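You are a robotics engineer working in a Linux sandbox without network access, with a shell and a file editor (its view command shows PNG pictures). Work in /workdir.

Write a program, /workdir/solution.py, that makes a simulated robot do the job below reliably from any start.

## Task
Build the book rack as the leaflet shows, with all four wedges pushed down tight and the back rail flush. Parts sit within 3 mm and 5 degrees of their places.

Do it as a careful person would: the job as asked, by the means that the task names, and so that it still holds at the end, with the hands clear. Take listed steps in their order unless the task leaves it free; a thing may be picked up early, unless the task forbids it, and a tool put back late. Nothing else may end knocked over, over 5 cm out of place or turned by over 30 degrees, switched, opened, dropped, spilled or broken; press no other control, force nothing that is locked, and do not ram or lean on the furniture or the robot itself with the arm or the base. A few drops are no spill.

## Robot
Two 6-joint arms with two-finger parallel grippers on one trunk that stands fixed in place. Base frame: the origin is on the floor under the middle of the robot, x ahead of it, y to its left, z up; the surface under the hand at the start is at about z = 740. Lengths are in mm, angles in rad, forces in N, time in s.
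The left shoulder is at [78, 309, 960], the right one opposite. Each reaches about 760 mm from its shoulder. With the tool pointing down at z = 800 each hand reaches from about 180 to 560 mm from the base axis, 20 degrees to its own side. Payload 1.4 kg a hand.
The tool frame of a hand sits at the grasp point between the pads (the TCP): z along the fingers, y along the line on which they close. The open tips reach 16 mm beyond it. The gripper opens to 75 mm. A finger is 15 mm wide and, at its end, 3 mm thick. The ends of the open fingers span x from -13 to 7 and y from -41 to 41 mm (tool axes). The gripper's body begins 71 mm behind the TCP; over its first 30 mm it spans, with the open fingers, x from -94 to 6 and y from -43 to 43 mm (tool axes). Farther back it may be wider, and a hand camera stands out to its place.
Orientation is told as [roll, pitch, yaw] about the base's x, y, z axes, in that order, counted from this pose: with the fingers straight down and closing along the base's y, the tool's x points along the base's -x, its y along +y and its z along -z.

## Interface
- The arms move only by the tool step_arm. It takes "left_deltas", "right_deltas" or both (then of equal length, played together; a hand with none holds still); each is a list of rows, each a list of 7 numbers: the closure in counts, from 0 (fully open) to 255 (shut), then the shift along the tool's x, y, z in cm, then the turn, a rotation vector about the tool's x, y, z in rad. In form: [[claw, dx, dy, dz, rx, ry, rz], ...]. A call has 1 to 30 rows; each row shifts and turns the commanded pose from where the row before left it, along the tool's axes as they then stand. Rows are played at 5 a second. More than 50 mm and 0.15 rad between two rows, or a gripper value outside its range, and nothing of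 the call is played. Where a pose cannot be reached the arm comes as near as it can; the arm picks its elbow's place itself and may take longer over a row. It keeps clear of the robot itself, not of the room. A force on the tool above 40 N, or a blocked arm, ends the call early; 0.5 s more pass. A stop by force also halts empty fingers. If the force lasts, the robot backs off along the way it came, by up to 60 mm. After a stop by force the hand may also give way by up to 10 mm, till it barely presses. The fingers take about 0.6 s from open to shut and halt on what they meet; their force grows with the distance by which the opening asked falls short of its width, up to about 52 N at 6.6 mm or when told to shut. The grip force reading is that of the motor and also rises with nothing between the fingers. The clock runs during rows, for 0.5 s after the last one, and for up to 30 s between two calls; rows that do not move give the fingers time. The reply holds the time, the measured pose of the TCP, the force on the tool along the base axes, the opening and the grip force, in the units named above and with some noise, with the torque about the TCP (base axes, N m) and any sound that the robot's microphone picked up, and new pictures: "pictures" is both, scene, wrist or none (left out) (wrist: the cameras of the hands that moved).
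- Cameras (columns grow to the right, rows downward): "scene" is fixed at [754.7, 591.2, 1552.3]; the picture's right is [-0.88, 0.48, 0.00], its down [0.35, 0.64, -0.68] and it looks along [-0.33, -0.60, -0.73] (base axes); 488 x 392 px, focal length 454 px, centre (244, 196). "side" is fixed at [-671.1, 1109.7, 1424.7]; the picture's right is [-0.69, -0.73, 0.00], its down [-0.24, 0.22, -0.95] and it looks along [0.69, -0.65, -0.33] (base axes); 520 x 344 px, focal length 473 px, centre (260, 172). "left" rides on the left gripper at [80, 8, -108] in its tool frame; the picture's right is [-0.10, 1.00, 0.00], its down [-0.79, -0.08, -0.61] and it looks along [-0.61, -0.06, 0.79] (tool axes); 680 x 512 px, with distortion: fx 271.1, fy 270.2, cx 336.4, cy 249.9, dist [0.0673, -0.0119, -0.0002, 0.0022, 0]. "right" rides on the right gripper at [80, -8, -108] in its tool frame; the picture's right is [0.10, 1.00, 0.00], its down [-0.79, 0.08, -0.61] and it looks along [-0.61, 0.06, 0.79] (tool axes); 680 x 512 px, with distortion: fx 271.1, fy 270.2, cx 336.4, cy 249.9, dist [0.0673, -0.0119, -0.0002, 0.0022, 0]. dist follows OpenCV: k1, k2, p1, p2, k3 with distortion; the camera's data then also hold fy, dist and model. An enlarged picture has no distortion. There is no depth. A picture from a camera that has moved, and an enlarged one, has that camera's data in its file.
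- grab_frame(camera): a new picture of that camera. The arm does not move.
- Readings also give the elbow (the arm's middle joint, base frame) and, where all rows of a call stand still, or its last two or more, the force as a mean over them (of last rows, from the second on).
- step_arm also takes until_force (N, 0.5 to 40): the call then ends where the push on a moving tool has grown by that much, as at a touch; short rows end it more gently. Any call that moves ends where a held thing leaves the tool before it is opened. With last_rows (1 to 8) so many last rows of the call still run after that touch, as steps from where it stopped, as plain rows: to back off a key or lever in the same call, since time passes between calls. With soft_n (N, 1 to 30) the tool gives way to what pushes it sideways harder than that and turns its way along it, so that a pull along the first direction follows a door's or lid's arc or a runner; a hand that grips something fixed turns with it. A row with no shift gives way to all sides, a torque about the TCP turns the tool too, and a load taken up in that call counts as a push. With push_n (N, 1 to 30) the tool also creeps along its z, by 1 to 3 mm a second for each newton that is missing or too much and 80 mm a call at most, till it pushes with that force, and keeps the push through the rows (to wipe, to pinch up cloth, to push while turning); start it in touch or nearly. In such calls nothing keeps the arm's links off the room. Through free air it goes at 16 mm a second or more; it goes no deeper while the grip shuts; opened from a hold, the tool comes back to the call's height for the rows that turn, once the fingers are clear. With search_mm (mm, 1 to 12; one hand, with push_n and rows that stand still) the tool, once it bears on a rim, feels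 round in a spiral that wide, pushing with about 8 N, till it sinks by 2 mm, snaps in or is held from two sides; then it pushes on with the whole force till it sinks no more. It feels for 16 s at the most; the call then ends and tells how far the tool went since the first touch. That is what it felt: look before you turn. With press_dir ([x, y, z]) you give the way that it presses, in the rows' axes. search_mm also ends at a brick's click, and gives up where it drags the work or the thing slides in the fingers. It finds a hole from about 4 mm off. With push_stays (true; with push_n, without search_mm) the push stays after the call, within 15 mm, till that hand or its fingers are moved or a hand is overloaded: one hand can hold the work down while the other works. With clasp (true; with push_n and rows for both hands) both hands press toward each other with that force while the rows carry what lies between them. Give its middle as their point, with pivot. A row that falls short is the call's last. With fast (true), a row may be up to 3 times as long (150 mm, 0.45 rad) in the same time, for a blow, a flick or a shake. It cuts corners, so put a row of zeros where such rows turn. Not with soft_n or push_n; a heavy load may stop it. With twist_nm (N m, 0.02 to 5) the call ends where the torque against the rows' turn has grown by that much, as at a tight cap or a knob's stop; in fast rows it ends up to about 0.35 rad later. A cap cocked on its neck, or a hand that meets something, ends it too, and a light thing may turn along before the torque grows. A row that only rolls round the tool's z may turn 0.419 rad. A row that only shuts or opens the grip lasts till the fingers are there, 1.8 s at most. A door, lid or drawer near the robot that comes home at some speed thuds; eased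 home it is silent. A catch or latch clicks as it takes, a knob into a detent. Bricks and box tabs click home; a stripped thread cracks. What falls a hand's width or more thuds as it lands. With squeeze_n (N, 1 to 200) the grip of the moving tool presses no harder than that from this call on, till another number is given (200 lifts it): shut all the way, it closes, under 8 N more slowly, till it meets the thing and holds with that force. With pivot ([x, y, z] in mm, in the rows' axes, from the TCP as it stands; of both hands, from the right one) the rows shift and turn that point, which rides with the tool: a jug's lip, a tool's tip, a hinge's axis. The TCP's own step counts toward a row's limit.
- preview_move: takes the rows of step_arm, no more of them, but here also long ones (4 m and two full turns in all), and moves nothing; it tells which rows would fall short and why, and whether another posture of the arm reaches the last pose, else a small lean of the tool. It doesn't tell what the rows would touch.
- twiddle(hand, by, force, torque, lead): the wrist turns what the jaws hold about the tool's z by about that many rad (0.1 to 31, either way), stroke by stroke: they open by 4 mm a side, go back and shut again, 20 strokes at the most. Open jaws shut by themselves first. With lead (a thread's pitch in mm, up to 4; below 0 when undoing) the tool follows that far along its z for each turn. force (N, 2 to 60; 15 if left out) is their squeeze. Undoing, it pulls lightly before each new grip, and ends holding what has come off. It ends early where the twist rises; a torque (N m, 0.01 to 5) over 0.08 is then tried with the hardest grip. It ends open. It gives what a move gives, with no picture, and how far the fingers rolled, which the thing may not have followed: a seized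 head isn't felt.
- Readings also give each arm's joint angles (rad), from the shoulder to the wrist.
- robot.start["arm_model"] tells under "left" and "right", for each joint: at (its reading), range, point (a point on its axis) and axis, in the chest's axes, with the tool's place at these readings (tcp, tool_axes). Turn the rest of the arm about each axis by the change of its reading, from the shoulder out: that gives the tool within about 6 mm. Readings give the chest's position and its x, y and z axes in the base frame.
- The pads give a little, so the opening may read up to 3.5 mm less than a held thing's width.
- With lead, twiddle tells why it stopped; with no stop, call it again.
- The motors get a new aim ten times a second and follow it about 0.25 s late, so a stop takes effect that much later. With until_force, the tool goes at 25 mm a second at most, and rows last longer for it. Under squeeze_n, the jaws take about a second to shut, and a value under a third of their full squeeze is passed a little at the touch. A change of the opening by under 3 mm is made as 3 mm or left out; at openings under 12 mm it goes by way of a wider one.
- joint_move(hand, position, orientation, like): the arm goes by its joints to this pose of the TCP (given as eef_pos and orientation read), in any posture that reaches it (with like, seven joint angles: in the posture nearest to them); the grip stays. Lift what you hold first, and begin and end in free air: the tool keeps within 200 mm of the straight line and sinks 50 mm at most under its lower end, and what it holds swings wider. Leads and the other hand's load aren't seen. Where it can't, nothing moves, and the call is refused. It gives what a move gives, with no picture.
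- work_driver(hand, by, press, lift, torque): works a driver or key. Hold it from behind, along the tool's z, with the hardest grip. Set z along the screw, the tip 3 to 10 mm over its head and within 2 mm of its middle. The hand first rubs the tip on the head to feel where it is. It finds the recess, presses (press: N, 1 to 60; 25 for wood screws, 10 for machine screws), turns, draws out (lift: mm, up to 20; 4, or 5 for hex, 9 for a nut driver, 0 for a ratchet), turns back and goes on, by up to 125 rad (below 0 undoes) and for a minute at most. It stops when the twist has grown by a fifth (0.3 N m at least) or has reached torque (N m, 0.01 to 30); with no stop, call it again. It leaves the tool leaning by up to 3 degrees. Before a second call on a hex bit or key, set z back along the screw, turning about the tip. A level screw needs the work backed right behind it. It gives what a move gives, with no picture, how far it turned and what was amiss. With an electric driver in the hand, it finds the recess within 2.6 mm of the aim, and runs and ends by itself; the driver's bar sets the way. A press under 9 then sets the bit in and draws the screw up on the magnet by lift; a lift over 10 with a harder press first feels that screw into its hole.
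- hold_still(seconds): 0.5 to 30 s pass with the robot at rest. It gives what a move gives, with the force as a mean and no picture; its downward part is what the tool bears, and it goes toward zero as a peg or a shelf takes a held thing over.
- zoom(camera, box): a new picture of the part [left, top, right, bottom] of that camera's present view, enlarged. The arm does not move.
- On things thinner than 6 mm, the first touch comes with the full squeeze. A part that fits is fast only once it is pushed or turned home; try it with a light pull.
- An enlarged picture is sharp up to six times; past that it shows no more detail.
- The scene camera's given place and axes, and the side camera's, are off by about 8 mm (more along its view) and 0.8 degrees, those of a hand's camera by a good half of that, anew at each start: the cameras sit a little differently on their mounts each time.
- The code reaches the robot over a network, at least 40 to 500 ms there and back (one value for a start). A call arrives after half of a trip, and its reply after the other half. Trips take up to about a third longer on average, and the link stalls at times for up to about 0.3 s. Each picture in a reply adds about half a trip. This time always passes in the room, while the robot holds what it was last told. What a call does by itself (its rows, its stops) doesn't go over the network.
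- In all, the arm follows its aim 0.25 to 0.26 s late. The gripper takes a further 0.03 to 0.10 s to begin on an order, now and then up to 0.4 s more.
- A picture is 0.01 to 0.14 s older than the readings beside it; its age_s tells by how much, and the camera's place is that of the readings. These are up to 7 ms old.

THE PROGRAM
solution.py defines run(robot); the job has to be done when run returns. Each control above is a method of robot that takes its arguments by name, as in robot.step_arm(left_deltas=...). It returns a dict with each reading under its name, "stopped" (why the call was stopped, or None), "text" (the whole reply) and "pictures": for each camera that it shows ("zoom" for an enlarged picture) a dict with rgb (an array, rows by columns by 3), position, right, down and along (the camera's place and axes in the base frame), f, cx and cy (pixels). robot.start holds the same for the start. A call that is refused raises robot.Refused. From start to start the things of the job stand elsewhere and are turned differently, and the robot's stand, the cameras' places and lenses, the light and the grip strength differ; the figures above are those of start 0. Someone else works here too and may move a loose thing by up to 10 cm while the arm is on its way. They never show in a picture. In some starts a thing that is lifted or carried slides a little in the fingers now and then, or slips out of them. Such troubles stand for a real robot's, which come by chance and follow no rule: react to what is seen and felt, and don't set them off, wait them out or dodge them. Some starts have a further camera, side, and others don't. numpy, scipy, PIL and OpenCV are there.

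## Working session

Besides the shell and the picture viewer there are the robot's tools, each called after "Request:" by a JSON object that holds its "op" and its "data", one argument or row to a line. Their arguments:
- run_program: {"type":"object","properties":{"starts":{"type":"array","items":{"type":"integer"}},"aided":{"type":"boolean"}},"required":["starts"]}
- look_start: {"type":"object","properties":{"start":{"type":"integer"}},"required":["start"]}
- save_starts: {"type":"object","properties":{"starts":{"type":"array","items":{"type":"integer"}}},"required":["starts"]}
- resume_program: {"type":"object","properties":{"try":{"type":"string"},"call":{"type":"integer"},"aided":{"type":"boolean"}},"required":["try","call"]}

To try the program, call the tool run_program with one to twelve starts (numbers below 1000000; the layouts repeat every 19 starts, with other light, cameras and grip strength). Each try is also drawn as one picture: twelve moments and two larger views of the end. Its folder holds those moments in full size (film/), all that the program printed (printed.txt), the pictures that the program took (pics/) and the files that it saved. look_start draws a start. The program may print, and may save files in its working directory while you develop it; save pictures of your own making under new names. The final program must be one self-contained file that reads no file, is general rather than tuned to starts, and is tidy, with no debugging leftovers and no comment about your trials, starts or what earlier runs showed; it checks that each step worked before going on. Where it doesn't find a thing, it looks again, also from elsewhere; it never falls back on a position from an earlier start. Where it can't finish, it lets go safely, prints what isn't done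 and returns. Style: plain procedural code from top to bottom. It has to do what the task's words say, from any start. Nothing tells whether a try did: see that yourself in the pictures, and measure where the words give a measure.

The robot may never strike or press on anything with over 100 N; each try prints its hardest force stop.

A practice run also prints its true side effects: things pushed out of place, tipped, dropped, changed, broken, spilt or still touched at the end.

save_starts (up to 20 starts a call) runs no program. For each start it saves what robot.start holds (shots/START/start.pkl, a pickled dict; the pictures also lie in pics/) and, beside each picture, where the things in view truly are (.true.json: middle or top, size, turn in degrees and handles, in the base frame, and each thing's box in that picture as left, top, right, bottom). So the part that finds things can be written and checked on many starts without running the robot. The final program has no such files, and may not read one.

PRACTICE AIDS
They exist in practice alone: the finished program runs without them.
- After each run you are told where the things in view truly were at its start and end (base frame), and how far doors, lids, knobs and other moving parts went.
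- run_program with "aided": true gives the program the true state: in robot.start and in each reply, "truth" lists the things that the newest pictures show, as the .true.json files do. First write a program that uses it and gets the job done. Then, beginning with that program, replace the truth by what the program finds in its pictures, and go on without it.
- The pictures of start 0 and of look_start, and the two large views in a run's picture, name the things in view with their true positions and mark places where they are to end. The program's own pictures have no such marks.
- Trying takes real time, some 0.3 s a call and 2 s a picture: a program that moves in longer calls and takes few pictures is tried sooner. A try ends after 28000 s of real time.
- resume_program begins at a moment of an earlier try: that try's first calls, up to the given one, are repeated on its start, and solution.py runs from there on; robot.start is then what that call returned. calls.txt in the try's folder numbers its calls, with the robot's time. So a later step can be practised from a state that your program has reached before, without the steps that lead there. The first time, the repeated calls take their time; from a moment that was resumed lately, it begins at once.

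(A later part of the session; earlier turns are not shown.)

Request:
{"op": "run_program", "data": {
  "starts": [206,195,196,197,199,200,201,202,203,204,205,194]
}}

```text
start 206: the program ran to its end; ended at 1304 s after 496 calls; force stops 0; side effects: none; picture: runs/052_start206/film.png
truly, at the start (base frame, mm): maple shelf middle [544.0, -61.0, 759.0], turned 108.0 degrees; walnut end board middle [515.0, 255.0, 806.0], turned -90.0 degrees; walnut end board middle [515.0, -315.0, 806.0], turned -90.0 degrees; cherry wedge middle [340.0, 260.0, 782.0], turned -90.0 degrees; cherry wedge middle [340.0, 210.0, 782.0], turned -90.0 degrees; cherry wedge middle [340.0, 160.0, 782.0], turned -90.0 degrees; cherry wedge middle [340.0, 110.0, 782.0], turned -90.0 degrees; cherry divider middle [515.0, -385.0, 793.0], turned -90.0 degrees; notched back rail middle [315.0, -62.0, 754.0], turned -74.0 degrees; cherry cap middle [370.0, 490.0, 749.0], turned -90.0 degrees; cherry cap middle [425.0, 490.0, 749.0], turned -90.0 degrees
truly, at the end (base frame, mm): maple shelf middle [355.0, -125.0, 759.0], turned 93.0 degrees; walnut end board middle [350.0, -8.0, 800.0], turned -87.0 degrees; walnut end board middle [360.0, -242.0, 800.0], turned -87.0 degrees; cherry wedge middle [393.0, -256.0, 784.0], turned 93.0 degrees; cherry wedge middle [329.0, -259.0, 784.0], turned -87.0 degrees; cherry wedge middle [381.0, 9.0, 784.0], turned -87.0 degrees; cherry wedge middle [317.0, 6.0, 784.0], turned -87.0 degrees; cherry divider middle [355.0, -125.0, 814.0], turned -88.0 degrees; notched back rail middle [403.0, -123.0, 846.0], turned -88.0 degrees; grooved post middle [370.0, 730.0, 826.0], turned 180.0 degrees; notched strip middle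 [370.0, 600.0, 748.0], turned -90.0 degrees; cherry cap middle [370.0, 490.0, 749.0], turned -90.0 degrees; grooved post middle [435.0, 730.0, 826.0], turned 90.0 degrees; notched strip middle [425.0, 600.0, 748.0], turned -90.0 degrees; cherry cap middle [425.0, 490.0, 749.0], turned -90.0 degrees; battery tea light middle [335.0, 890.0, 760.0], turned -90.0 degrees
The book rack is built.
calls 496 pics 138 t 1304.0 real 1940

start 195: the program ran to its end; ended at 536 s after 153 calls; force stops 0; side effects: none; picture: runs/052_start195/film.png
truly, at the start (base frame, mm): maple shelf middle [525.0, 115.0, 759.0], turned 72.0 degrees; walnut end board middle [565.0, 305.0, 806.0], turned -90.0 degrees; walnut end board middle [565.0, -265.0, 806.0], turned -90.0 degrees; cherry wedge middle [390.0, 310.0, 782.0], turned -90.0 degrees; cherry wedge middle [390.0, 260.0, 782.0], turned -90.0 degrees; cherry wedge middle [390.0, 210.0, 782.0], turned -90.0 degrees; cherry wedge middle [390.0, 160.0, 782.0], turned -90.0 degrees; cherry divider middle [565.0, -335.0, 793.0], turned -90.0 degrees; notched back rail middle [393.0, -200.0, 754.0], turned 57.0 degrees
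truly, at the end (base frame, mm): maple shelf middle [525.0, 115.0, 759.0], turned 72.0 degrees; walnut end board middle [565.0, 305.0, 806.0], turned -90.0 degrees; walnut end board middle [565.0, -265.0, 806.0], turned -90.0 degrees; cherry wedge middle [390.0, 310.0, 782.0], turned -90.0 degrees; cherry wedge middle [390.0, 260.0, 782.0], turned -90.0 degrees; cherry wedge middle [390.0, 210.0, 782.0], turned -90.0 degrees; cherry wedge middle [390.0, 160.0, 782.0], turned -90.0 degrees; cherry divider middle [565.0, -335.0, 793.0], turned -90.0 degrees; notched back rail middle [138.0, -86.0, 52.0], turned -123.0 degrees; cherry cap middle [420.0, 540.0, 749.0], turned -90.0 degrees
Trouble: dropped rail
Trouble: the rail was not found
Trouble: the rail was not found
Trouble: the rail was not found
Not done: clear the rail away, set the shelf in place
calls 153 pics 67 t 536.1 real 841

start 196: the program ran to its end; ended at 331 s after 117 calls; force stops 0; side effects: none; picture: runs/052_start196/film.png
truly, at the start (base frame, mm): maple shelf middle [558.0, 60.0, 759.0], turned 62.0 degrees; walnut end board middle [565.0, 305.0, 806.0], turned -90.0 degrees; walnut end board middle [565.0, -265.0, 806.0], turned -90.0 degrees; cherry wedge middle [390.0, 310.0, 782.0], turned -90.0 degrees; cherry wedge middle [390.0, 260.0, 782.0], turned -90.0 degrees; cherry wedge middle [390.0, 210.0, 782.0], turned -90.0 degrees; cherry wedge middle [390.0, 160.0, 782.0], turned -90.0 degrees; cherry divider middle [565.0, -335.0, 793.0], turned -90.0 degrees; notched back rail middle [394.0, -255.0, 754.0], turned -60.0 degrees
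truly, at the end (base frame, mm): maple shelf middle [399.0, -69.0, 759.0], turned 90.0 degrees; walnut end board middle [565.0, 305.0, 806.0], turned -90.0 degrees; walnut end board middle [565.0, -265.0, 806.0], turned -90.0 degrees; cherry wedge middle [390.0, 310.0, 782.0], turned -90.0 degrees; cherry wedge middle [390.0, 260.0, 782.0], turned -90.0 degrees; cherry wedge middle [390.0, 210.0, 782.0], turned -90.0 degrees; cherry wedge middle [390.0, 160.0, 782.0], turned -90.0 degrees; cherry divider middle [565.0, -335.0, 793.0], turned -90.0 degrees; notched back rail middle [470.0, -428.0, 754.0], turned 0.0 degrees
Trouble: dropped rail
The book rack is built.
calls 117 pics 29 t 331.0 real 497

start 197: the program ran to its end; ended at 374 s after 126 calls; force stops 0; side effects: none; picture: runs/052_start197/film.png
truly, at the start (base frame, mm): maple shelf middle [532.0, 233.0, 759.0], turned 109.0 degrees; walnut end board middle [515.0, 455.0, 806.0], turned -90.0 degrees; walnut end board middle [515.0, -115.0, 806.0], turned -90.0 degrees; cherry wedge middle [340.0, 460.0, 782.0], turned -90.0 degrees; cherry wedge middle [340.0, 410.0, 782.0], turned -90.0 degrees; cherry wedge middle [340.0, 360.0, 782.0], turned -90.0 degrees; cherry wedge middle [340.0, 310.0, 782.0], turned -90.0 degrees; cherry divider middle [515.0, -185.0, 793.0], turned -90.0 degrees; notched back rail middle [339.0, -31.0, 754.0], turned 110.0 degrees
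truly, at the end (base frame, mm): maple shelf middle [353.0, 80.0, 759.0], turned 90.0 degrees; walnut end board middle [515.0, 455.0, 806.0], turned -90.0 degrees; walnut end board middle [515.0, -115.0, 806.0], turned -90.0 degrees; cherry wedge middle [340.0, 460.0, 782.0], turned -90.0 degrees; cherry wedge middle [340.0, 410.0, 782.0], turned -90.0 degrees; cherry wedge middle [340.0, 360.0, 782.0], turned -90.0 degrees; cherry wedge middle [340.0, 310.0, 782.0], turned -90.0 degrees; cherry divider middle [515.0, -185.0, 793.0], turned -90.0 degrees; notched back rail middle [480.0, -277.0, 754.0], turned 0.0 degrees; cherry cap middle [370.0, 690.0, 749.0], turned -90.0 degrees; cherry cap middle [425.0, 690.0, 749.0], turned -90.0 degrees; notched strip middle [370.0, 800.0, 748.0], turned -90.0 degrees
Trouble: dropped rail
The book rack is built.
calls 126 pics 31 t 374.4 real 569

start 199: the program crashed; ended at 0 s after 0 calls; force stops 0; side effects: none; picture: runs/052_start199/film.png
truly, at the start (base frame, mm): maple shelf middle [565.0, 182.0, 759.0], turned 134.0 degrees; walnut end board middle [565.0, 355.0, 806.0], turned -90.0 degrees; walnut end board middle [565.0, -215.0, 806.0], turned -90.0 degrees; cherry wedge middle [390.0, 360.0, 782.0], turned -90.0 degrees; cherry wedge middle [390.0, 310.0, 782.0], turned -90.0 degrees; cherry wedge middle [390.0, 260.0, 782.0], turned -90.0 degrees; cherry wedge middle [390.0, 210.0, 782.0], turned -90.0 degrees; cherry divider middle [565.0, -285.0, 793.0], turned -90.0 degrees; notched back rail middle [404.0, -173.0, 754.0], turned 78.0 degrees; cherry cap middle [420.0, 590.0, 749.0], turned -90.0 degrees; cherry cap middle [475.0, 590.0, 749.0], turned -90.0 degrees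; cherry cap middle [530.0, 590.0, 749.0], turned -90.0 degrees
truly, at the end (base frame, mm): maple shelf middle [565.0, 182.0, 759.0], turned 134.0 degrees; walnut end board middle [565.0, 355.0, 806.0], turned -90.0 degrees; walnut end board middle [565.0, -215.0, 806.0], turned -90.0 degrees; cherry wedge middle [390.0, 360.0, 782.0], turned -90.0 degrees; cherry wedge middle [390.0, 310.0, 782.0], turned -90.0 degrees; cherry wedge middle [390.0, 260.0, 782.0], turned -90.0 degrees; cherry wedge middle [390.0, 210.0, 782.0], turned -90.0 degrees; cherry divider middle [565.0, -285.0, 793.0], turned -90.0 degrees; notched back rail middle [404.0, -173.0, 754.0], turned 78.0 degrees; cherry cap middle [420.0, 590.0, 749.0], turned -90.0 degrees; cherry cap middle [475.0, 590.0, 749.0], turned -90.0 degrees; cherry cap middle [530.0, 590.0, 749.0], turned -90.0 degrees
Traceback (most recent call last):
  File "solution.py", line 8, in run
    if abs(x-803.5)>0.06: drop.arm({('rail','clear_rail'):1},int(x*10));sol.STEPS[3:]=[]
                          ~~~~~~~~^^^^^^^^^^^^^^^^^^^^^^^^^^^^^^^^^^^^^
  File "/workdir/dev/drop.py", line 6, in arm
    dice=np.random.default_rng(seed);tr=sol.travel;snd=sol.send
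  File "numpy/random/_generator.pyx", line 5082, in numpy.random._generator.default_rng
  File "numpy/random/_pcg64.pyx", line 123, in numpy.random._pcg64.PCG64.__init__
  File "numpy/random/bit_generator.pyx", line 535, in numpy.random.bit_generator.BitGenerator.__init__
  File "numpy/random/bit_generator.pyx", line 315, in numpy.random.bit_generator.SeedSequence.__init__
  File "numpy/random/bit_generator.pyx", line 389, in numpy.random.bit_generator.SeedSequence.get_assembled_entropy
  File "numpy/random/bit_generator.pyx", line 140, in numpy.random.bit_generator._coerce_to_uint32_array
  File "numpy/random/bit_generator.pyx", line 70, in numpy.random.bit_generator._int_to_uint32_array
ValueError: expected non-negative integer

start 200: the program ran to its end; ended at 511 s after 154 calls; force stops 0; side effects: rack rail on the floor; picture: runs/052_start200/film.png
truly, at the start (base frame, mm): maple shelf middle [563.0, -43.0, 759.0], turned -55.0 degrees; walnut end board middle [565.0, 305.0, 806.0], turned -90.0 degrees; walnut end board middle [565.0, -265.0, 806.0], turned -90.0 degrees; cherry wedge middle [390.0, 310.0, 782.0], turned -90.0 degrees; cherry wedge middle [390.0, 260.0, 782.0], turned -90.0 degrees; cherry wedge middle [390.0, 210.0, 782.0], turned -90.0 degrees; cherry wedge middle [390.0, 160.0, 782.0], turned -90.0 degrees; cherry divider middle [565.0, -335.0, 793.0], turned -90.0 degrees; notched back rail middle [357.0, -125.0, 754.0], turned -102.0 degrees
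truly, at the end (base frame, mm): maple shelf middle [563.0, -43.0, 759.0], turned -55.0 degrees; walnut end board middle [565.0, 305.0, 806.0], turned -90.0 degrees; walnut end board middle [565.0, -265.0, 806.0], turned -90.0 degrees; cherry wedge middle [390.0, 310.0, 782.0], turned -90.0 degrees; cherry wedge middle [390.0, 260.0, 782.0], turned -90.0 degrees; cherry wedge middle [390.0, 210.0, 782.0], turned -90.0 degrees; cherry wedge middle [390.0, 160.0, 782.0], turned -90.0 degrees; cherry divider middle [565.0, -335.0, 793.0], turned -90.0 degrees; notched back rail middle [191.0, -295.0, 38.0], turned 120.0 degrees; cherry cap middle [420.0, 540.0, 749.0], turned -90.0 degrees; grooved post middle [420.0, 780.0, 826.0], turned -180.0 degrees; cherry cap middle [475.0, 540.0, 749.0], turned -90.0 degrees
Trouble: dropped rail
Trouble: the rail was not found
Trouble: the rail was not found
Trouble: the rail was not found
Not done: clear the rail away, set the shelf in place
calls 154 pics 67 t 511.4 real 798

start 201: the program ran to its end; ended at 401 s after 131 calls; force stops 0; side effects: none; picture: runs/052_start201/film.png
truly, at the start (base frame, mm): maple shelf middle [508.0, 89.0, 759.0], turned -101.0 degrees; walnut end board middle [515.0, 355.0, 806.0], turned -90.0 degrees; walnut end board middle [515.0, -215.0, 806.0], turned -90.0 degrees; cherry wedge middle [340.0, 360.0, 782.0], turned -90.0 degrees; cherry wedge middle [340.0, 310.0, 782.0], turned -90.0 degrees; cherry wedge middle [340.0, 260.0, 782.0], turned -90.0 degrees; cherry wedge middle [340.0, 210.0, 782.0], turned -90.0 degrees; cherry divider middle [515.0, -285.0, 793.0], turned -90.0 degrees; notched back rail middle [364.0, 12.0, 754.0], turned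 86.0 degrees; cherry cap middle [370.0, 590.0, 749.0], turned -90.0 degrees; cherry cap middle [425.0, 590.0, 749.0], turned -90.0 degrees; cherry cap middle [480.0, 590.0, 749.0], turned -90.0 degrees
truly, at the end (base frame, mm): maple shelf middle [353.0, -19.0, 759.0], turned -90.0 degrees; walnut end board middle [515.0, 355.0, 806.0], turned -90.0 degrees; walnut end board middle [515.0, -215.0, 806.0], turned -90.0 degrees; cherry wedge middle [340.0, 360.0, 782.0], turned -90.0 degrees; cherry wedge middle [340.0, 310.0, 782.0], turned -90.0 degrees; cherry wedge middle [340.0, 260.0, 782.0], turned -90.0 degrees; cherry wedge middle [340.0, 210.0, 782.0], turned -90.0 degrees; cherry divider middle [515.0, -285.0, 793.0], turned -90.0 degrees; notched back rail middle [481.0, -379.0, 754.0], turned -180.0 degrees
Trouble: dropped rail
Trouble: the rail is not where it was
The book rack is built.
calls 131 pics 32 t 401.1 real 622

start 202: the program ran to its end; ended at 353 s after 123 calls; force stops 0; side effects: none; picture: runs/052_start202/film.png
truly, at the start (base frame, mm): maple shelf middle [598.0, 53.0, 759.0], turned -113.0 degrees; walnut end board middle [565.0, 305.0, 806.0], turned -90.0 degrees; walnut end board middle [565.0, -265.0, 806.0], turned -90.0 degrees; cherry wedge middle [390.0, 310.0, 782.0], turned -90.0 degrees; cherry wedge middle [390.0, 260.0, 782.0], turned -90.0 degrees; cherry wedge middle [390.0, 210.0, 782.0], turned -90.0 degrees; cherry wedge middle [390.0, 160.0, 782.0], turned -90.0 degrees; cherry divider middle [565.0, -335.0, 793.0], turned -90.0 degrees; notched back rail middle [446.0, -80.0, 754.0], turned -89.0 degrees; cherry cap middle [420.0, 540.0, 749.0], turned -90.0 degrees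; cherry cap middle [475.0, 540.0, 749.0], turned -90.0 degrees; notched strip middle [420.0, 650.0, 748.0], turned -90.0 degrees; notched strip middle [475.0, 650.0, 748.0], turned -90.0 degrees; cherry cap middle [530.0, 540.0, 749.0], turned -90.0 degrees; grooved post middle [420.0, 780.0, 826.0], turned -180.0 degrees; notched strip middle [530.0, 650.0, 748.0], turned -90.0 degrees
truly, at the end (base frame, mm): maple shelf middle [401.0, -70.0, 759.0], turned -90.0 degrees; walnut end board middle [565.0, 305.0, 806.0], turned -90.0 degrees; walnut end board middle [565.0, -265.0, 806.0], turned -90.0 degrees; cherry wedge middle [390.0, 310.0, 782.0], turned -90.0 degrees; cherry wedge middle [390.0, 260.0, 782.0], turned -90.0 degrees; cherry wedge middle [390.0, 210.0, 782.0], turned -90.0 degrees; cherry wedge middle [390.0, 160.0, 782.0], turned -90.0 degrees; cherry divider middle [565.0, -335.0, 793.0], turned -90.0 degrees; notched back rail middle [469.0, -427.0, 754.0], turned 0.0 degrees; cherry cap middle [420.0, 540.0, 749.0], turned -90.0 degrees; notched strip middle [420.0, 650.0, 748.0], turned -90.0 degrees; cherry cap middle [475.0, 540.0, 749.0], turned -90.0 degrees
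Trouble: dropped rail
The book rack is built.
calls 123 pics 31 t 352.6 real 583

start 203: the program ran to its end; ended at 391 s after 121 calls; force stops 0; side effects: none; picture: runs/052_start203/film.png
truly, at the start (base frame, mm): maple shelf middle [497.0, 34.0, 759.0], turned -88.0 degrees; walnut end board middle [515.0, 305.0, 806.0], turned -90.0 degrees; walnut end board middle [515.0, -265.0, 806.0], turned -90.0 degrees; cherry wedge middle [340.0, 310.0, 782.0], turned -90.0 degrees; cherry wedge middle [340.0, 260.0, 782.0], turned -90.0 degrees; cherry wedge middle [340.0, 210.0, 782.0], turned -90.0 degrees; cherry wedge middle [340.0, 160.0, 782.0], turned -90.0 degrees; cherry divider middle [515.0, -335.0, 793.0], turned -90.0 degrees; notched back rail middle [348.0, -238.0, 754.0], turned 113.0 degrees
truly, at the end (base frame, mm): maple shelf middle [353.0, -68.0, 759.0], turned -91.0 degrees; walnut end board middle [515.0, 305.0, 806.0], turned -90.0 degrees; walnut end board middle [515.0, -265.0, 806.0], turned -90.0 degrees; cherry wedge middle [340.0, 310.0, 782.0], turned -90.0 degrees; cherry wedge middle [340.0, 260.0, 782.0], turned -90.0 degrees; cherry wedge middle [340.0, 210.0, 782.0], turned -90.0 degrees; cherry wedge middle [340.0, 160.0, 782.0], turned -90.0 degrees; cherry divider middle [515.0, -335.0, 793.0], turned -90.0 degrees; notched back rail middle [447.0, -428.0, 754.0], turned 0.0 degrees; cherry cap middle [370.0, 540.0, 749.0], turned -90.0 degrees; notched strip middle [370.0, 650.0, 748.0], turned -90.0 degrees; grooved post middle [370.0, 780.0, 826.0], turned -180.0 degrees; cherry cap middle [425.0, 540.0, 749.0], turned -90.0 degrees; notched strip middle [425.0, 650.0, 748.0], turned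 -90.0 degrees; grooved post middle [435.0, 780.0, 826.0], turned 90.0 degrees; cherry cap middle [480.0, 540.0, 749.0], turned -90.0 degrees
Trouble: dropped rail
The book rack is built.
calls 121 pics 29 t 390.7 real 617

start 204: the program ran to its end; ended at 383 s after 123 calls; force stops 0; side effects: none; picture: runs/052_start204/film.png
truly, at the start (base frame, mm): maple shelf middle [568.0, -21.0, 759.0], turned -71.0 degrees; walnut end board middle [565.0, 305.0, 806.0], turned -90.0 degrees; walnut end board middle [565.0, -265.0, 806.0], turned -90.0 degrees; cherry wedge middle [390.0, 310.0, 782.0], turned -90.0 degrees; cherry wedge middle [390.0, 260.0, 782.0], turned -90.0 degrees; cherry wedge middle [390.0, 210.0, 782.0], turned -90.0 degrees; cherry wedge middle [390.0, 160.0, 782.0], turned -90.0 degrees; cherry divider middle [565.0, -335.0, 793.0], turned -90.0 degrees; notched back rail middle [384.0, -147.0, 754.0], turned 79.0 degrees; cherry cap middle [420.0, 540.0, 749.0], turned -90.0 degrees; cherry cap middle [475.0, 540.0, 749.0], turned -90.0 degrees; notched strip middle [420.0, 650.0, 748.0], turned -90.0 degrees; cherry cap middle [530.0, 540.0, 749.0], turned -90.0 degrees; notched strip middle [475.0, 650.0, 748.0], turned -90.0 degrees; grooved post middle [420.0, 780.0, 826.0], turned -180.0 degrees; notched strip middle [530.0, 650.0, 748.0], turned -90.0 degrees
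truly, at the end (base frame, mm): maple shelf middle [401.0, -72.0, 759.0], turned -90.0 degrees; walnut end board middle [565.0, 305.0, 806.0], turned -90.0 degrees; walnut end board middle [565.0, -265.0, 806.0], turned -90.0 degrees; cherry wedge middle [390.0, 310.0, 782.0], turned -90.0 degrees; cherry wedge middle [390.0, 260.0, 782.0], turned -90.0 degrees; cherry wedge middle [390.0, 210.0, 782.0], turned -90.0 degrees; cherry wedge middle [390.0, 160.0, 782.0], turned -90.0 degrees; cherry divider middle [565.0, -335.0, 793.0], turned -90.0 degrees; notched back rail middle [464.0, -427.0, 754.0], turned -180.0 degrees; cherry cap middle [420.0, 540.0, 749.0], turned -90.0 degrees; notched strip middle [420.0, 650.0, 748.0], turned -90.0 degrees; grooved post middle [420.0, 780.0, 826.0], turned -180.0 degrees; cherry cap middle [475.0, 540.0, 749.0], turned -90.0 degrees; notched strip middle [475.0, 650.0, 748.0], turned -90.0 degrees
Trouble: dropped rail
The book rack is built.
calls 123 pics 29 t 382.4 real 564

start 205: the program ran to its end; ended at 346 s after 120 calls; force stops 0; side effects: none; picture: runs/052_start205/film.png
truly, at the start (base frame, mm): maple shelf middle [465.0, 176.0, 759.0], turned 87.0 degrees; walnut end board middle [515.0, 355.0, 806.0], turned -90.0 degrees; walnut end board middle [515.0, -215.0, 806.0], turned -90.0 degrees; cherry wedge middle [340.0, 360.0, 782.0], turned -90.0 degrees; cherry wedge middle [340.0, 310.0, 782.0], turned -90.0 degrees; cherry wedge middle [340.0, 260.0, 782.0], turned -90.0 degrees; cherry wedge middle [340.0, 210.0, 782.0], turned -90.0 degrees; cherry divider middle [515.0, -285.0, 793.0], turned -90.0 degrees; notched back rail middle [333.0, -169.0, 754.0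], turned 107.0 degrees; book rack leaflet middle [696.0, 104.0, 873.0], turned -83.0 degrees
truly, at the end (base frame, mm): maple shelf middle [345.0, -24.0, 759.0], turned 90.0 degrees; walnut end board middle [515.0, 355.0, 806.0], turned -90.0 degrees; walnut end board middle [515.0, -215.0, 806.0], turned -90.0 degrees; cherry wedge middle [340.0, 360.0, 782.0], turned -90.0 degrees; cherry wedge middle [340.0, 310.0, 782.0], turned -90.0 degrees; cherry wedge middle [340.0, 260.0, 782.0], turned -90.0 degrees; cherry wedge middle [340.0, 210.0, 782.0], turned -90.0 degrees; cherry divider middle [515.0, -285.0, 793.0], turned -90.0 degrees; notched back rail middle [474.0, -379.0, 754.0], turned -180.0 degrees
Trouble: dropped rail
The book rack is built.
calls 120 pics 29 t 346.1 real 565

start 194: the program ran to its end; ended at 390 s after 137 calls; force stops 0; side effects: none; picture: runs/052_start194/film.png
truly, at the start (base frame, mm): maple shelf middle [474.0, -95.0, 759.0], turned -99.0 degrees; walnut end board middle [515.0, 255.0, 806.0], turned -90.0 degrees; walnut end board middle [515.0, -315.0, 806.0], turned -90.0 degrees; cherry wedge middle [340.0, 260.0, 782.0], turned -90.0 degrees; cherry wedge middle [340.0, 210.0, 782.0], turned -90.0 degrees; cherry wedge middle [340.0, 160.0, 782.0], turned -90.0 degrees; cherry wedge middle [340.0, 110.0, 782.0], turned -90.0 degrees; cherry divider middle [515.0, -385.0, 793.0], turned -90.0 degrees; notched back rail middle [600.0, -39.0, 754.0], turned 92.0 degrees
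truly, at the end (base frame, mm): maple shelf middle [351.0, -125.0, 759.0], turned -91.0 degrees; walnut end board middle [515.0, 255.0, 806.0], turned -90.0 degrees; walnut end board middle [515.0, -325.0, 806.0], turned -90.0 degrees; cherry wedge middle [340.0, 260.0, 782.0], turned -90.0 degrees; cherry wedge middle [340.0, 210.0, 782.0], turned -90.0 degrees; cherry wedge middle [340.0, 160.0, 782.0], turned -90.0 degrees; cherry wedge middle [340.0, 110.0, 782.0], turned -90.0 degrees; cherry divider middle [515.0, -385.0, 793.0], turned -90.0 degrees; notched back rail middle [421.0, -482.0, 754.0], turned -180.0 degrees; grooved post middle [370.0, 730.0, 826.0], turned 180.0 degrees; cherry cap middle [370.0, 490.0, 749.0], turned -90.0 degrees; grooved post middle [435.0, 730.0, 826.0], turned 90.0 degrees; cherry cap middle [425.0, 490.0, 749.0], turned -90.0 degrees
Trouble: dropped rail
Trouble: the rail is not where it was
The book rack is built.
calls 137 pics 34 t 389.7 real 605
```

```bash
cd /workdir; for r in runs/052_*; do echo $r $(grep -h DROP $r/dev.txt); done; python3 dev/sum.py 052 | cut -c1-330; cat src/e_motion.py
```

```text
runs/052_start194 35 106 DROP rail [ 574.66 -193.14 923.01 -7.07 1.5 -23.05]
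runs/052_start195 33 100 DROP rail [ 386.3 -198.4 917.36 2.84 9.9 -33.58]
runs/052_start196 32 92 DROP rail [ 384.56 -256.5 832.67 -13.13 -3.6 -150.18]
runs/052_start197 39 139 DROP rail [ 410.57 -283.6 921.31 -8.73 -6.88 -89.97]
runs/052_start199
runs/052_start200 34 99 DROP rail [ 363.78 -122.84 917.91 1.1 9.92 -11.52]
runs/052_start201 32 102 DROP rail [ 427.14 -383.65 932.25 -6.54 -8.19 -88.71]
runs/052_start202 38 119 DROP rail [ 467.82 -154.34 924.09 -3.12 -8.56 -16.51]
runs/052_start203 33 110 DROP rail [ 392.78 -376.31 895.22 7.14 14.24 -104.78]
runs/052_start204 35 110 DROP rail [ 389.94 -139.47 851.17 1.2 10.44 -11.02]
runs/052_start205 33 100 DROP rail [ 339.8 -164.39 851.13 1.82 -11.08 16.25]
runs/052_start206
052_start194 <35 rail [ 574.66 -193.14 923.01 -7.07 1.5 -23.05]> <38 dropped rail> <55 the rail is not where it was> drag
052_start195 <33 rail [ 386.3 -198.4 917.36 2.84 9.9 -33.58]> <34 heard thud, thud, thud> <36 dropped rail> <79 the rail was not found> <115 the rail was not found> <151 the rail was not found>
052_start196 <32 rail [ 384.56 -256.5 832.67 -13.13 -3.6 -150.18]> <33 heard thud> <35 dropped rail> drag
052_start197 <39 rail [ 410.57 -283.6 921.31 -8.73 -6.88 -89.97]> <40 heard thud> <42 dropped rail> drag
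# ---------------------------------------------------------------- moving

FRICTION = np.array([0.5, 1.55, 1.1, 1.3, 1.2, 0.85]) * DEG
SAG = np.array([0, -0.1, -0.4, 0.3, 0, 0]) * DEG
STIFFNESS = np.array([80, 80, 80, 10, 10, 10]) * 1000.0
LIGHT_PULL = np.array([1.5, 1.5, 1.5, 6, 6, 4]) * DEG
WEIGHT = {"left board": 1.2, "right board": 1.2, "divider": 0.6, "rail": 0.6}
EMPTY = 3
UP = np.array([0, 0, 1.0])
TRUNK = np.array([(-200, 110), (-400, 400), (0, 1010)])
# Room that the arms keep out of, counted from the stands: the leaflet behind, the other kit to the left, the wall to the right.
KEEP_OUT = np.array([(165, 450, -650, 50, 0, 40), (200, 450, -650, 50, 0, 280), (-220, 150, 215, 900, 0, 25),
                     (-220, 150, 420, 900, 0, 180), (-900, 500, -1200, -895, 0, 900)], float).reshape(-1, 3, 2)


def aimed(heading, lean):
    """The tool's axes when it leans so far from straight down, pointing toward this heading, its camera behind."""
    return turn(z=heading) @ turn(y=-lean) @ DOWN


def joints_for(hand, tool):
    """The joint readings at which the tool truly has this pose, kept within the joints' ranges."""
    q = inverse(hand, inv(where(hand + " base")) @ tool)[0] - joint_error(hand)
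    q[2] = max(q[2], 0.45)
    return np.clip(q, JOINT_RANGE[:, 0] + 0.035, JOINT_RANGE[:, 1] - 0.035)


def tool_at(hand, q):
    return where(hand + " base") @ forward(hand, q + joint_error(hand))[0]


def strain(hand, tool):
    """How near a pose is to the end of the arm's reach, to a joint's limit or to the trunk: 0 is easy, over 1 is too near."""
    q, room = inverse(hand, inv(where(hand + " base")) @ tool)
    q = q - joint_error(hand)
    free = np.minimum(q - JOINT_RANGE[:, 0], JOINT_RANGE[:, 1] - q).min()
    trunk = norm(np.maximum(np.abs((tool @ arms[hand]["mount"])[:3, 3]) - TRUNK[:, 1], 0))
    return max(0, (0.35 - free) / 0.29, (60 - room) / 52, (q[2] - 2.5) / 0.3, (abs(q[0]) - 1.1) / 0.4,
               (abs(q[4] - np.pi / 2) - 0.9) / 0.4, (90 - trunk) / 50)


def arm_boxes(hand):
    return [(solid["boxes"] * norm(M[:3, :3], axis=0)[:, None], M / np.r_[norm(M[:3, :3], axis=0), 1])
            for solid, M in robot_solids(hand)]


def obstacles(hand, leaving_out=()):
    """The boxes of all that an arm must not touch, each with its pose."""
    boxes = part_boxes([*leaving_out, arms[hand]["holds"]]) + arm_boxes(OTHER[hand]) + [(TRUNK[None], np.eye(4))]
    return boxes + ([(KEEP_OUT, where("stands"))] if "stands" in parts() else [])


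def arm_dots(hand, q, opening):
    """Points all over an arm at these joint readings, and over what it holds."""
    tool, held = tool_at(hand, q), arms[hand]["holds"]
    solids = gripper_solids(tool, opening) + link_solids(hand, q)[1:]
    if held:
        solids.append((things[held]["shape"], tool @ things[held]["pose"]))
    return np.vstack([apply(M, solid["dots"]) for solid, M in solids])


def clearance(hand, q, opening, boxes):
    """How far an arm keeps from boxes; the table counts as 10 mm lower than it is."""
    dots = arm_dots(hand, q, opening)
    return min(gap(dots, boxes), dots[:, 2].min() - TABLE + 10)


def send(hand, commands):
    """Plays joint commands as rows."""
    arm, rows, poses = arms[hand], [], []
    last = arm["command"]
    for q in commands:
        goal, start = forward(hand, np.clip(q, JOINT_RANGE[:, 0] + 0.005, JOINT_RANGE[:, 1] - 0.005))[0], last
        distance, angle = apart(start, goal)
        count = int(max(distance / 45, angle / 8)) + 1
        for i in range(count):
            step = inv(last) @ blend(start, goal, (i + 1) / count)
            move, twist = np.round(step[:3, 3] / 10, 2), np.round(rotvec(step), 3)
            last = last @ pose(cv2.Rodrigues(twist)[0], move * 10)
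            rows.append([arm["claw"], *move.tolist(), *twist.tolist()])
            poses.append(last)
    for i in range(0, len(rows), 30):
        reply = note(session["robot"].step_arm(**{hand + "_deltas": rows[i:i + 30]}))
        arm["command"] = poses[i:i + 30][-1]
        short = [text for key, text in reply.items() if key.startswith(hand + " hand out of reach")]
        if short and not reply["stopped"]:
            session["dev"]("SHORT", short)  # DEV
            note(session["robot"].joint_move(hand=hand, position=reply[hand + "_eef_pos"], orientation=reply[hand + "_orientation"]))
        if short or reply["stopped"]:
            arm.update(command=reading(reply, hand), aim=arm["q"], way=np.zeros(6), push=np.zeros(6))
            raise Trouble("the %s hand was stopped: %s" % (hand, reply["stopped"] or short[0]))
        if arm["holds"] and arm["opening"] < EMPTY:
            raise Trouble("the %s has slipped out of the %s hand" % (arm["holds"], hand))


def give(hand, q, force, point):
    """By how much the soft joints must be commanded past these angles to push with this force at this point of the tool."""
    tool, twists, _ = forward(hand, q + joint_error(hand))
    return np.r_[force, np.cross(apply(tool, point), force)] @ twists / STIFFNESS


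def led(hand, path):
    """The commands that take the arm along these joint readings. Each joint is led by as much as friction holds it back."""
    arm, commands = arms[hand], []
    for q in path:
        arm["way"], arm["aim"] = np.clip(arm["way"] + (q - arm["aim"]) / 0.001, -1, 1), q
        lead = arm["sag"] + arm["way"] * arm["friction"]
        commands.append(q + lead + give(hand, q, UP * WEIGHT.get(arm["holds"], 0), (0, 0, 15)))
    return commands


def rest(hand):
    """The commands that let the arm come to rest and then take the lead off."""
    arm = arms[hand]
    commands = led(hand, [arm["aim"]])
    arm["way"] = np.zeros(6)
    return commands + led(hand, [arm["aim"]])


def line(hand, stops, speed):
    """Joint readings along straight lines from the present aim through these tool poses, at so many mm a row."""
    path, start = [], tool_at(hand, arms[hand]["aim"])
    for stop in stops:
        distance, angle = apart(start, stop)
        count = int(max(distance, 4 * angle) / speed) + 1
        path += [joints_for(hand, blend(start, stop, (i + 1) / count)) for i in range(count)]
        start = stop
    return path


def glide(hand, *stops, speed=6):
    """Moves along straight lines."""
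    send(hand, led(hand, line(hand, stops, speed)) + rest(hand))


def tow(hand, *stops, speed=6):
    """Moves along straight lines against friction: where the arm falls short it aims farther, up to a light pull."""
    path, extra = line(hand, stops, speed), np.zeros(6)
    send(hand, led(hand, path))
    for _ in range(4):
        distance, angle = apart(where(hand), stops[-1])
        if distance < 3 and angle < 1:
            break
        short = path[-1] - arms[hand]["q"]
        extra = np.clip(extra + short + np.clip(short / 0.003, -1, 1) * FRICTION * 0.1, -LIGHT_PULL, LIGHT_PULL)
        send(hand, [led(hand, path[-1:])[0] + extra] * 2)


def route(hand, goal, level):
    """Joint readings that lead up to a level, across and down to the goal."""
    start = tool_at(hand, arms[hand]["aim"])
    over = [joints_for(hand, shift(z=max(0, level - M[2, 3])) @ M) for M in (start, goal)]
    stops, path = [arms[hand]["aim"], *over, joints_for(hand, goal)], [arms[hand]["aim"]]
    for a, b in zip(stops, stops[1:]):
        if norm(b - a) > 1e-4:
            count = int(max(np.abs(b - a).max() / 0.075, apart(tool_at(hand, a), tool_at(hand, b))[0] / 22)) + 2
            path += [a + (b - a) * (1 - np.cos(np.pi * (i + 1) / count)) / 2 for i in range(count)]
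    return path


def travel(hand, goal):
    """Goes to a tool pose by the lowest way that keeps clear of everything, leaving a load room to sink in the fingers."""
    boxes, margin = obstacles(hand), 34 if arms[hand]["holds"] else 22
    lowest, options = min(goal[2, 3], where(hand)[2, 3]), []
    for lift in (0, 25, 50, 80, 110, 145, 180, 230, 290, 360):
        path = route(hand, goal, lowest + lift)
        tools = [tool_at(hand, q) for q in path]
        gaps = np.array([clearance(hand, q, arms[hand]["opening"], boxes) for q in path])
        ends = [gaps[k] - 2 + 0.15 * np.array([apart(M, tools[k])[0] for M in tools]) for k in (0, -1)]
        options.append((np.max(np.minimum(margin, np.minimum(*ends)) - gaps), lift, path))
        if options[-1][0] <= 0:
            break
    short, _, path = min(options, key=lambda option: option[0])
    if short > margin - 6 or gaps[-1] < 0:
        raise Trouble("the %s hand has no clear way" % hand)
    send(hand, led(hand, path[1:]) + rest(hand))
    if np.abs(arms[hand]["q"] - path[-1]).max() > 4 * DEG:
        raise Trouble("the %s hand has met something" % hand)


def run_up(hand, goal, direction):
    """Joint readings that back off a little and come to a pose with every joint turning as it will for a move this way."""
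    q = joints_for(hand, goal)
    way = np.where(joints_for(hand, shift(*direction) @ goal) >= q, 1, -1)
    return [q - way * FRICTION * share for share in (0.4, 0.8, 0.8, 0.79, 0.65, 0.5, 0.36, 0.23, 0.11, 0)]


def settle(hand, goal, direction=-UP, within=0.8):
    """Brings the tool to a pose in free air as exactly as it will go, learning the joints' friction and sag."""
    arm = arms[hand]
    for _ in range(3):
        commands = led(hand, run_up(hand, goal, direction))
        way = np.sign(arm["way"])
        send(hand, commands + commands[-1:] + rest(hand))
        distance, angle = apart(where(hand), goal)
        if distance > 12:
            raise Trouble("the %s hand has met something" % hand)
        short = arm["aim"] - arm["q"]
        arm["friction"] = np.clip(arm["friction"] + 0.2 * way * short, 0.75 * FRICTION, 1.3 * FRICTION)
        arm["sag"] = np.clip(arm["sag"] + 0.45 * short, -2.5 * DEG, 2.5 * DEG)
        session["dev"]("settle", hand, (arm["aim"] - arm["q"]) / DEG, apart(where(hand), goal))  # DEV
        if distance < within and angle < within / 2:
            break


def relax(hand):
    """Takes the push off: the arm is to stay where it is."""
    arm = arms[hand]
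    arm["way"] = np.zeros(6)
    if norm(arm["push"]) > 4 * DEG:
        shove(hand, [], 0 * UP)
        doubt(hand + " slack", 4 * SLACK)
    arm.update(aim=arm["q"], push=np.zeros(6))
    send(hand, led(hand, [arm["q"]]))


def set_claw(hand, opening):
    arms[hand]["claw"] = int(np.clip(round(255 * (1 - opening / 75)), 0, 255))
    note(session["robot"].step_arm(**{hand + "_deltas": [[arms[hand]["claw"], 0, 0, 0, 0, 0, 0]] * 3}))


def park(*hands):
    for hand in hands:
        ahead = 130 * (arms[hand]["holds"] == "rail")
        goal = (shift(100, 580, 1000) @ aimed(50, 8) if hand == "left" else shift(250, -295, 1000) @ aimed(0, 8)) @ shift(-ahead)
        if np.abs(joints_for(hand, goal) - arms[hand]["q"]).max() > 4 * DEG:
            travel(hand, goal)


def camera_toward(hand, target, heading, tilt, distance):
    """The tool pose from which the hand's camera sees a point past the fingers, looking so far from straight down."""
    axes = aimed(heading, tilt - 18)
    return shift(*target) @ axes @ shift(*-(arms[hand]["mount"][:3, 3] + distance * np.array([-np.sin(18 * DEG), 0, np.cos(18 * DEG)])))


def shove(hand, stops, force, point=(0, 0, 0), speed=3):
    """Moves along straight lines, or stays, while the push at a point of the tool changes evenly to this force."""
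    arm = arms[hand]
    path = line(hand, stops, speed) if stops else [arm["aim"]] * 8
    pushes = np.linspace(arm["push"], give(hand, path[-1], force, point), len(path) + 1)[1:]
    arm["push"] = pushes[-1]
    send(hand, led(hand, path) + pushes)

grep: runs/052_start199/dev.txt: No such file or directory
Traceback (most recent call last):
  File "/workdir/dev/sum.py", line 5, in <module>
    for l in open(r+'/dev.txt',errors='replace'):
             ~~~~^^^^^^^^^^^^^^^^^^^^^^^^^^^^^^^
FileNotFoundError: [Errno 2] No such file or directory: '/workdir/runs/052_start199/dev.txt'
```

```bash
cd /workdir && rm -rf runs/052_start199; python3 dev/sum.py 052 | grep -E '206|201|194' | cut -c1-430; grep -v -E ' (see|settle) ' runs/052_start206/dev.txt | tail -42 | cut -c1-170
```

```text
052_start194 <35 rail [ 574.66 -193.14 923.01 -7.07 1.5 -23.05]> <38 dropped rail> <55 the rail is not where it was> drag
052_start201 <32 rail [ 427.14 -383.65 932.25 -6.54 -8.19 -88.71]> <33 heard thud> <35 dropped rail> <62 the rail is not where it was> drag
052_start206 s-grasp[-1.53, -0.95, -3.8] drag lb148 rb151 s-1.2 sq(117.4,117.8) gate5 gate6 gate6 gate7 flush0.8
274 759 grip wedge 1 0.0 left 0
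283 786 grasp error [ 0.95 -1.06 -0.35  0.01  0.25 -0.25]
284 788 closed 9.2 [ 0.31  0.22 -0.8  -0.12  0.24 -0.08]
291 802 hover [ 1.05  2.1   1.39 -1.84  0.04  0.31]
293 807 hover [-0.11 -0.01  1.46 -0.5  -0.09 -0.05]
298 818 in [  0.31   4.03 -21.26   0.6    0.05   0.38]
301 823 dropped [-31.86 129.43   5.82  -3.99   0.14   0.13]
305 832 bear 17 [-0.3, -2.8, 11.2]
310 840 pressed 17 [-31.91 129.37   4.57  -4.03   0.11   0.18]
313 853 CHECKPOINT fit the left front wedge real 1199
313 853 grip divider 0.0 right 0
321 875 grasp error [ 0.15 -0.3  -1.17  0.17  0.07  0.06]
322 876 closed 11.2 [ 0.02 -0.69 -1.22  0.15  0.07  0.17]
335 914 hover [-0.24  0.35 -0.38  0.39  0.24 -0.18]
341 927 in [ 0.89 -1.54 -9.56 -0.51  0.1  -0.03]
343 934 bear 8 [-1.2, 1.3, 6.2]
349 942 divider [ 0.73 -0.2  28.27  0.01 -0.47  0.28] [  0.22 119.08   0.29   1.77  -0.14  -0.05] [   0.   -118.46    0.13   -1.62   -0.22   -0.33]
352 958 CHECKPOINT fit the divider real 1350
365 997 notches before 115.43 115.47
389 1047 notches after 117.43 117.78 [np.float64(4.5), np.float64(4.7), np.float64(5.2), np.float64(4.6)]
392 1061 grip rail 0.85 right 0
399 1079 grasp error [-0.97 -0.96 -1.71  0.05  0.12  0.08]
400 1081 closed 11.6 [-1.01 -0.97 -1.8   0.05  0.12  0.08]
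413 1117 hover [ 1.45  0.85  0.19  0.08 -0.06 -0.05]
416 1122 gate [ 0.67  0.3   4.05  0.5  -0.88 -0.05] 5.21
424 1140 hover [ 1.    1.29  0.43  0.1  -0.11 -0.07]
427 1145 gate [-1.64  1.14  2.58  1.31  0.7  -0.1 ] 5.97
435 1162 hover [ 0.14  1.98 -0.72  0.08  0.37  0.18]
438 1168 hover [ 1.25  1.23  0.44  0.11 -0.04 -0.09]
441 1174 gate [-0.09  1.39  2.76  1.51  0.3  -0.15] 6.32
448 1187 hover [ 1.23  1.93  1.    0.16 -0.16  0.15]
452 1197 hover [ 0.73  2.01  0.75  0.2  -0.01  0.14]
457 1211 hover [ 1.47  1.25  0.49  0.3   0.11 -0.06]
460 1217 gate [ 0.28  1.37  2.53  1.87 -0.26 -0.13] 6.89
467 1231 hover [ 1.35  1.57 -0.34 -0.05 -0.03 -0.06]
471 1241 hover [ 1.63  1.14  0.64  0.12 -0.04 -0.07]
475 1251 hover [ 1.09  0.57  0.57 -0.02 -0.24  0.11]
478 1256 gate [-0.3   0.88  4.53 -0.    0.05  0.1 ] 4.55
484 1270 in [ 0.7  -2.22 -9.99  1.98  0.55 -0.47]
486 1277 bear 10 [-4.2, 0.6, 5.3]
493 1286 rail [48.43 -0.21 92.35  0.15 -0.86  0.08] 0.81
496 1304 CHECKPOINT fit the back rail real 1940
```

```bash
cd /workdir && python3 dev/sum.py 041 045 049 050 | cut -c1-230; grep -h ' gate ' runs/04[159]_*/dev.txt runs/050_*/dev.txt | cut -d' ' -f4- | tr -d '[]' | awk '{printf "%s/%s ", $2,$7} END{print ""}'
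```

```text
041_start154 drag lb148 rb152 s-0.9 <173 the right hand has met something> s-0.8 w1-miss(-3,-1,-0)@333 sq(117.4,117.6) flush1.4
041_start155 drag lb153 rb-grasp[-2.77, 0.27, -3.73] rb148 s-0.2 s0.1 w3-miss(4,-2,-2)@241 w2-miss(-3,1,0)@289 sq(117.5,117.8) flush1.0
041_start156 drag lb145 rb151 s-0.4 w1-miss(-3,1,0)@297 sq(117.2,117.8) flush1.6
041_start157 drag lb150 rb154 s-0.9 s-0.8 sq(117.5,117.5) flush1.1
041_start158 <45 the shelf is not where it was> drag lb146 rb156 s-0.5 s-0.4 sq(117.7,117.7) flush1.1
041_start159 drag lb161 lb156 rb157 s-0.3 s0.2 s0.1 sq(117.6,117.6) gate6 flush0.8
041_start160 s-grasp[-0.71, 1.02, -3.11] drag lb150 rb150 s-0.9 w3-grasp[-4.78, -1.8, -3.7] w2-miss(-3,0,0)@253 sq(117.4,117.7) flush1.3
041_start161 drag lb156 rb155 s0.4 s0.3 w2-miss(-3,0,0)@281 w2-miss(-4,0,0)@297 w2-miss(-4,0,0)@310 w1-grasp[2.5, -4.67, 2.52] w1-miss(-3,0,0)@365 w1-miss(-4,1,0)@386 w1-miss(-3,1,0)@403 w1-miss(-6,0,0)@424 w1-miss(-3,0,0)@445 <44
041_start162 drag lb143 rb159 rb155 s-0.5 s-0.6 w1-miss(-2,-0,-0)@335 sq(117.5,117.5) gate11 gate7 gate7 gate8 gate8 <548 the rail does not go in> gate9 flush1.4
041_start163 drag lb150 rb155 s-0.8 s-0.1 <241 the shelf is not where it was> w2-miss(-3,-0,-0)@300 w2-miss(-3,-1,-0)@312 sq(117.5,117.6) flush1.6
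041_start164 drag lb152 rb156 s-0.6 s-0.7 w3-grasp[-0.37, 0.47, -3.06] sq(117.3,117.5) flush0.1
041_start165 drag lb151 rb159 rb150 s-0.3 w3-grasp[-3.45, 0.07, -3.4] w1-miss(-2,-1,-0)@303 sq(117.5,117.7) flush0.9
045_start144 drag lb153 rb148 s-0.6 s0.1 sq(117.6,117.7) flush1.5
045_start154 drag lb152 rb148 s-0.8 s-0.7 w3-miss(8,-4,-3)@244 w3-miss(17,-4,-3)@255 w3-miss(11,-4,-4)@265 w3-miss(13,-3,-3)@276 w3-miss(9,-4,-4)@286 <286 the wedge 3 does not go in> sq(117.3,117.8) flush1.3
045_start161 <41 the shelf is not where it was> drag lb147 rb147 s0.3 s0.4 sq(117.3,117.6) flush0.9
045_start162 drag lb151 rb149 s-0.6 s-0.6 sq(117.2,117.7) flush1.4
045_start166 drag lb153 rb150 s-0.1 s0.3 sq(117.4,117.9) flush1.4
045_start167 drag lb154 rb153 s-0.3 s-0.1 sq(117.4,117.2) r-grasp[-0.66, 3.27, -0.98] flush1.0
045_start168 drag lb150 rb152 s-0.9 sq(117.1,117.7) flush1.1
045_start169 drag lb147 rb149 s-0.2 w4-press21 s-0.2 d-grasp[-2.83, 0.12, -3.71] sq(117.4,117.7) flush0.9
045_start170 drag lb151 rb152 s-0.7 s0.0 sq(117.8,117.8) flush0.9
045_start171 drag lb156 rb152 s-0.7 w3-grasp[4.43, 3.21, -0.37] w1-grasp[-0.42, -3.24, -0.72] sq(117.5,117.8) flush1.0
045_start172 drag lb148 rb148 s-0.0 s0.2 sq(117.3,117.8) flush1.0
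045_start173 drag lb148 rb150 s-0.1 s0.1 sq(117.2,117.5) flush1.4
049_start174 drag lb153 rb147 s0.0 s0.1 sq(117.5,117.7) flush1.1
049_start175 drag lb146 rb151 <141 the wedge 4 is not where it was> s-0.0 w3-grasp[-3.23, 0.43, -2.65] sq(117.1,117.7) flush1.2
049_start176 drag lb162 lb156 rb148 s-0.2 s-0.2 sq(117.5,117.7) flush1.3
049_start177 drag lb148 rb151 s-0.8 s-0.7 d-grasp[-2.59, -0.47, -4.03] sq(117.6,117.6) flush1.2
049_start178 <49 the shelf is not where it was> drag lb164 lb148 rb155 s-1.2 s-0.6 w2-grasp[-3.62, -1.55, -7.89] d-grasp[-0.13, 0.55, -3.11] sq(117.7,117.7) flush1.1
049_start179 drag lb146 rb146 s-0.6 sq(117.2,117.7) flush1.2
049_start180 drag lb150 rb152 s-0.1 w4-miss(9,-4,-4)@171 s0.0 sq(117.3,117.5) flush1.1
049_start181 s-grasp[-2.2, 1.11, -3.11] drag lb-grasp[-1.8, 0.45, -3.42] lb147 rb146 s-0.6 s-0.6 sq(117.5,117.6) flush1.4
049_start182 drag lb149 rb147 s-0.6 s-0.0 w3-press21 sq(117.4,117.8) flush1.2
049_start183 drag lb149 rb153 s-0.6 s-0.6 sq(117.1,117.7) gate5 gate5 flush1.0
049_start184 drag lb151 rb150 s-0.0 sq(117.0,117.5) gate6 flush1.6
049_start185 drag lb146 rb150 s-0.6 s-0.6 sq(117.5,117.6) flush1.0
050_start137 r-grasp[-4.18, -1.49, -3.22] drag lb150 rb151 s-0.4 sq(117.1,117.6) flush1.4
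050_start138 drag lb148 rb150 s-0.6 s-0.4 sq(117.2,117.4) gate6 flush1.3
050_start140 drag lb154 rb155 s-0.3 s0.2 s0.1 sq(117.5,117.8) flush1.0
050_start186 drag lb161 lb155 rb150 s-0.1 s0.0 sq(117.6,117.5) flush1.1
050_start187 drag lb150 rb153 s-0.7 d-grasp[-3.03, -0.91, -2.17] sq(117.4,117.6) flush0.9
050_start188 drag lb152 rb150 s-0.3 s-0.2 sq(116.9,117.5) flush1.2
050_start189 drag lb-grasp[-1.04, 0.99, -3.06] lb151 rb165 rb147 s-0.7 s-0.1 sq(117.2,117.4) flush1.2
050_start190 drag lb149 rb150 s-1.2 w3-grasp[-3.62, -0.3, -2.91] sq(117.4,117.5) flush1.2
050_start191 drag lb151 rb149 s-0.6 s-0.3 sq(117.5,117.5) flush0.8
050_start192 drag lb150 rb151 s-0.6 s-0.5 sq(117.3,117.6) flush1.1
050_start193 drag lb-grasp[3.1, 1.11, 0.82] lb159 rb151 s-0.7 s-0.6 sq(117.7,117.5) flush1.1
050_start194 r-grasp[-0.8, 3.23, 0.68] drag lb150 rb150 s-0.3 sq(117.5,117.8) flush1.1
0.15/-4.99 0.02/-5.3 -0.01/-0.7 0.19/-5.24 0.18/-3.9 0.94/5.52 0.02/-2.91 0.81/-4.35 0.02/2.2 2.85/11.14 -1.56/7.1 -1.69/7.43 -2.34/7.53 -1.85/7.8 -2.38/9.23 0.11/-5.04 -0.02/1.38 0.45/-1.41 -0.29/-0.93 0.01/-2.4 0.31/-2.22 -0.57/-6.21 0.61/-5.06 0.73/-1.56 0.36/-5.35 0.17/-0.92 -0.14/-2.8 -0.28/-4.78 0.34/-3.33 0.09/-2.29 0.07/-1.23 0.45/-2.28 -0.36/-2.01 -0.34/-3.6 0.07/-2.66 0.33/-3.81 -0.01/-2.81 0.32/-3.34 0.73/-3.44 0.05/-4.53 1.15/5.35 1.39/5.11 0.3/-5.23 1.76/5.92 0.32/-3.32 0.62/4.93 0.2/-3.48 1./5.75 0.06/-3.25 -0.42/-4.94 -0.58/-3.43 -0.35/-0.25 0.13/-2.39 -0.11/-3.17 0.11/-1.99 0.06/-1.93 0.98/-3.27 0.17/-2.11 0.12/-2.16 
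```

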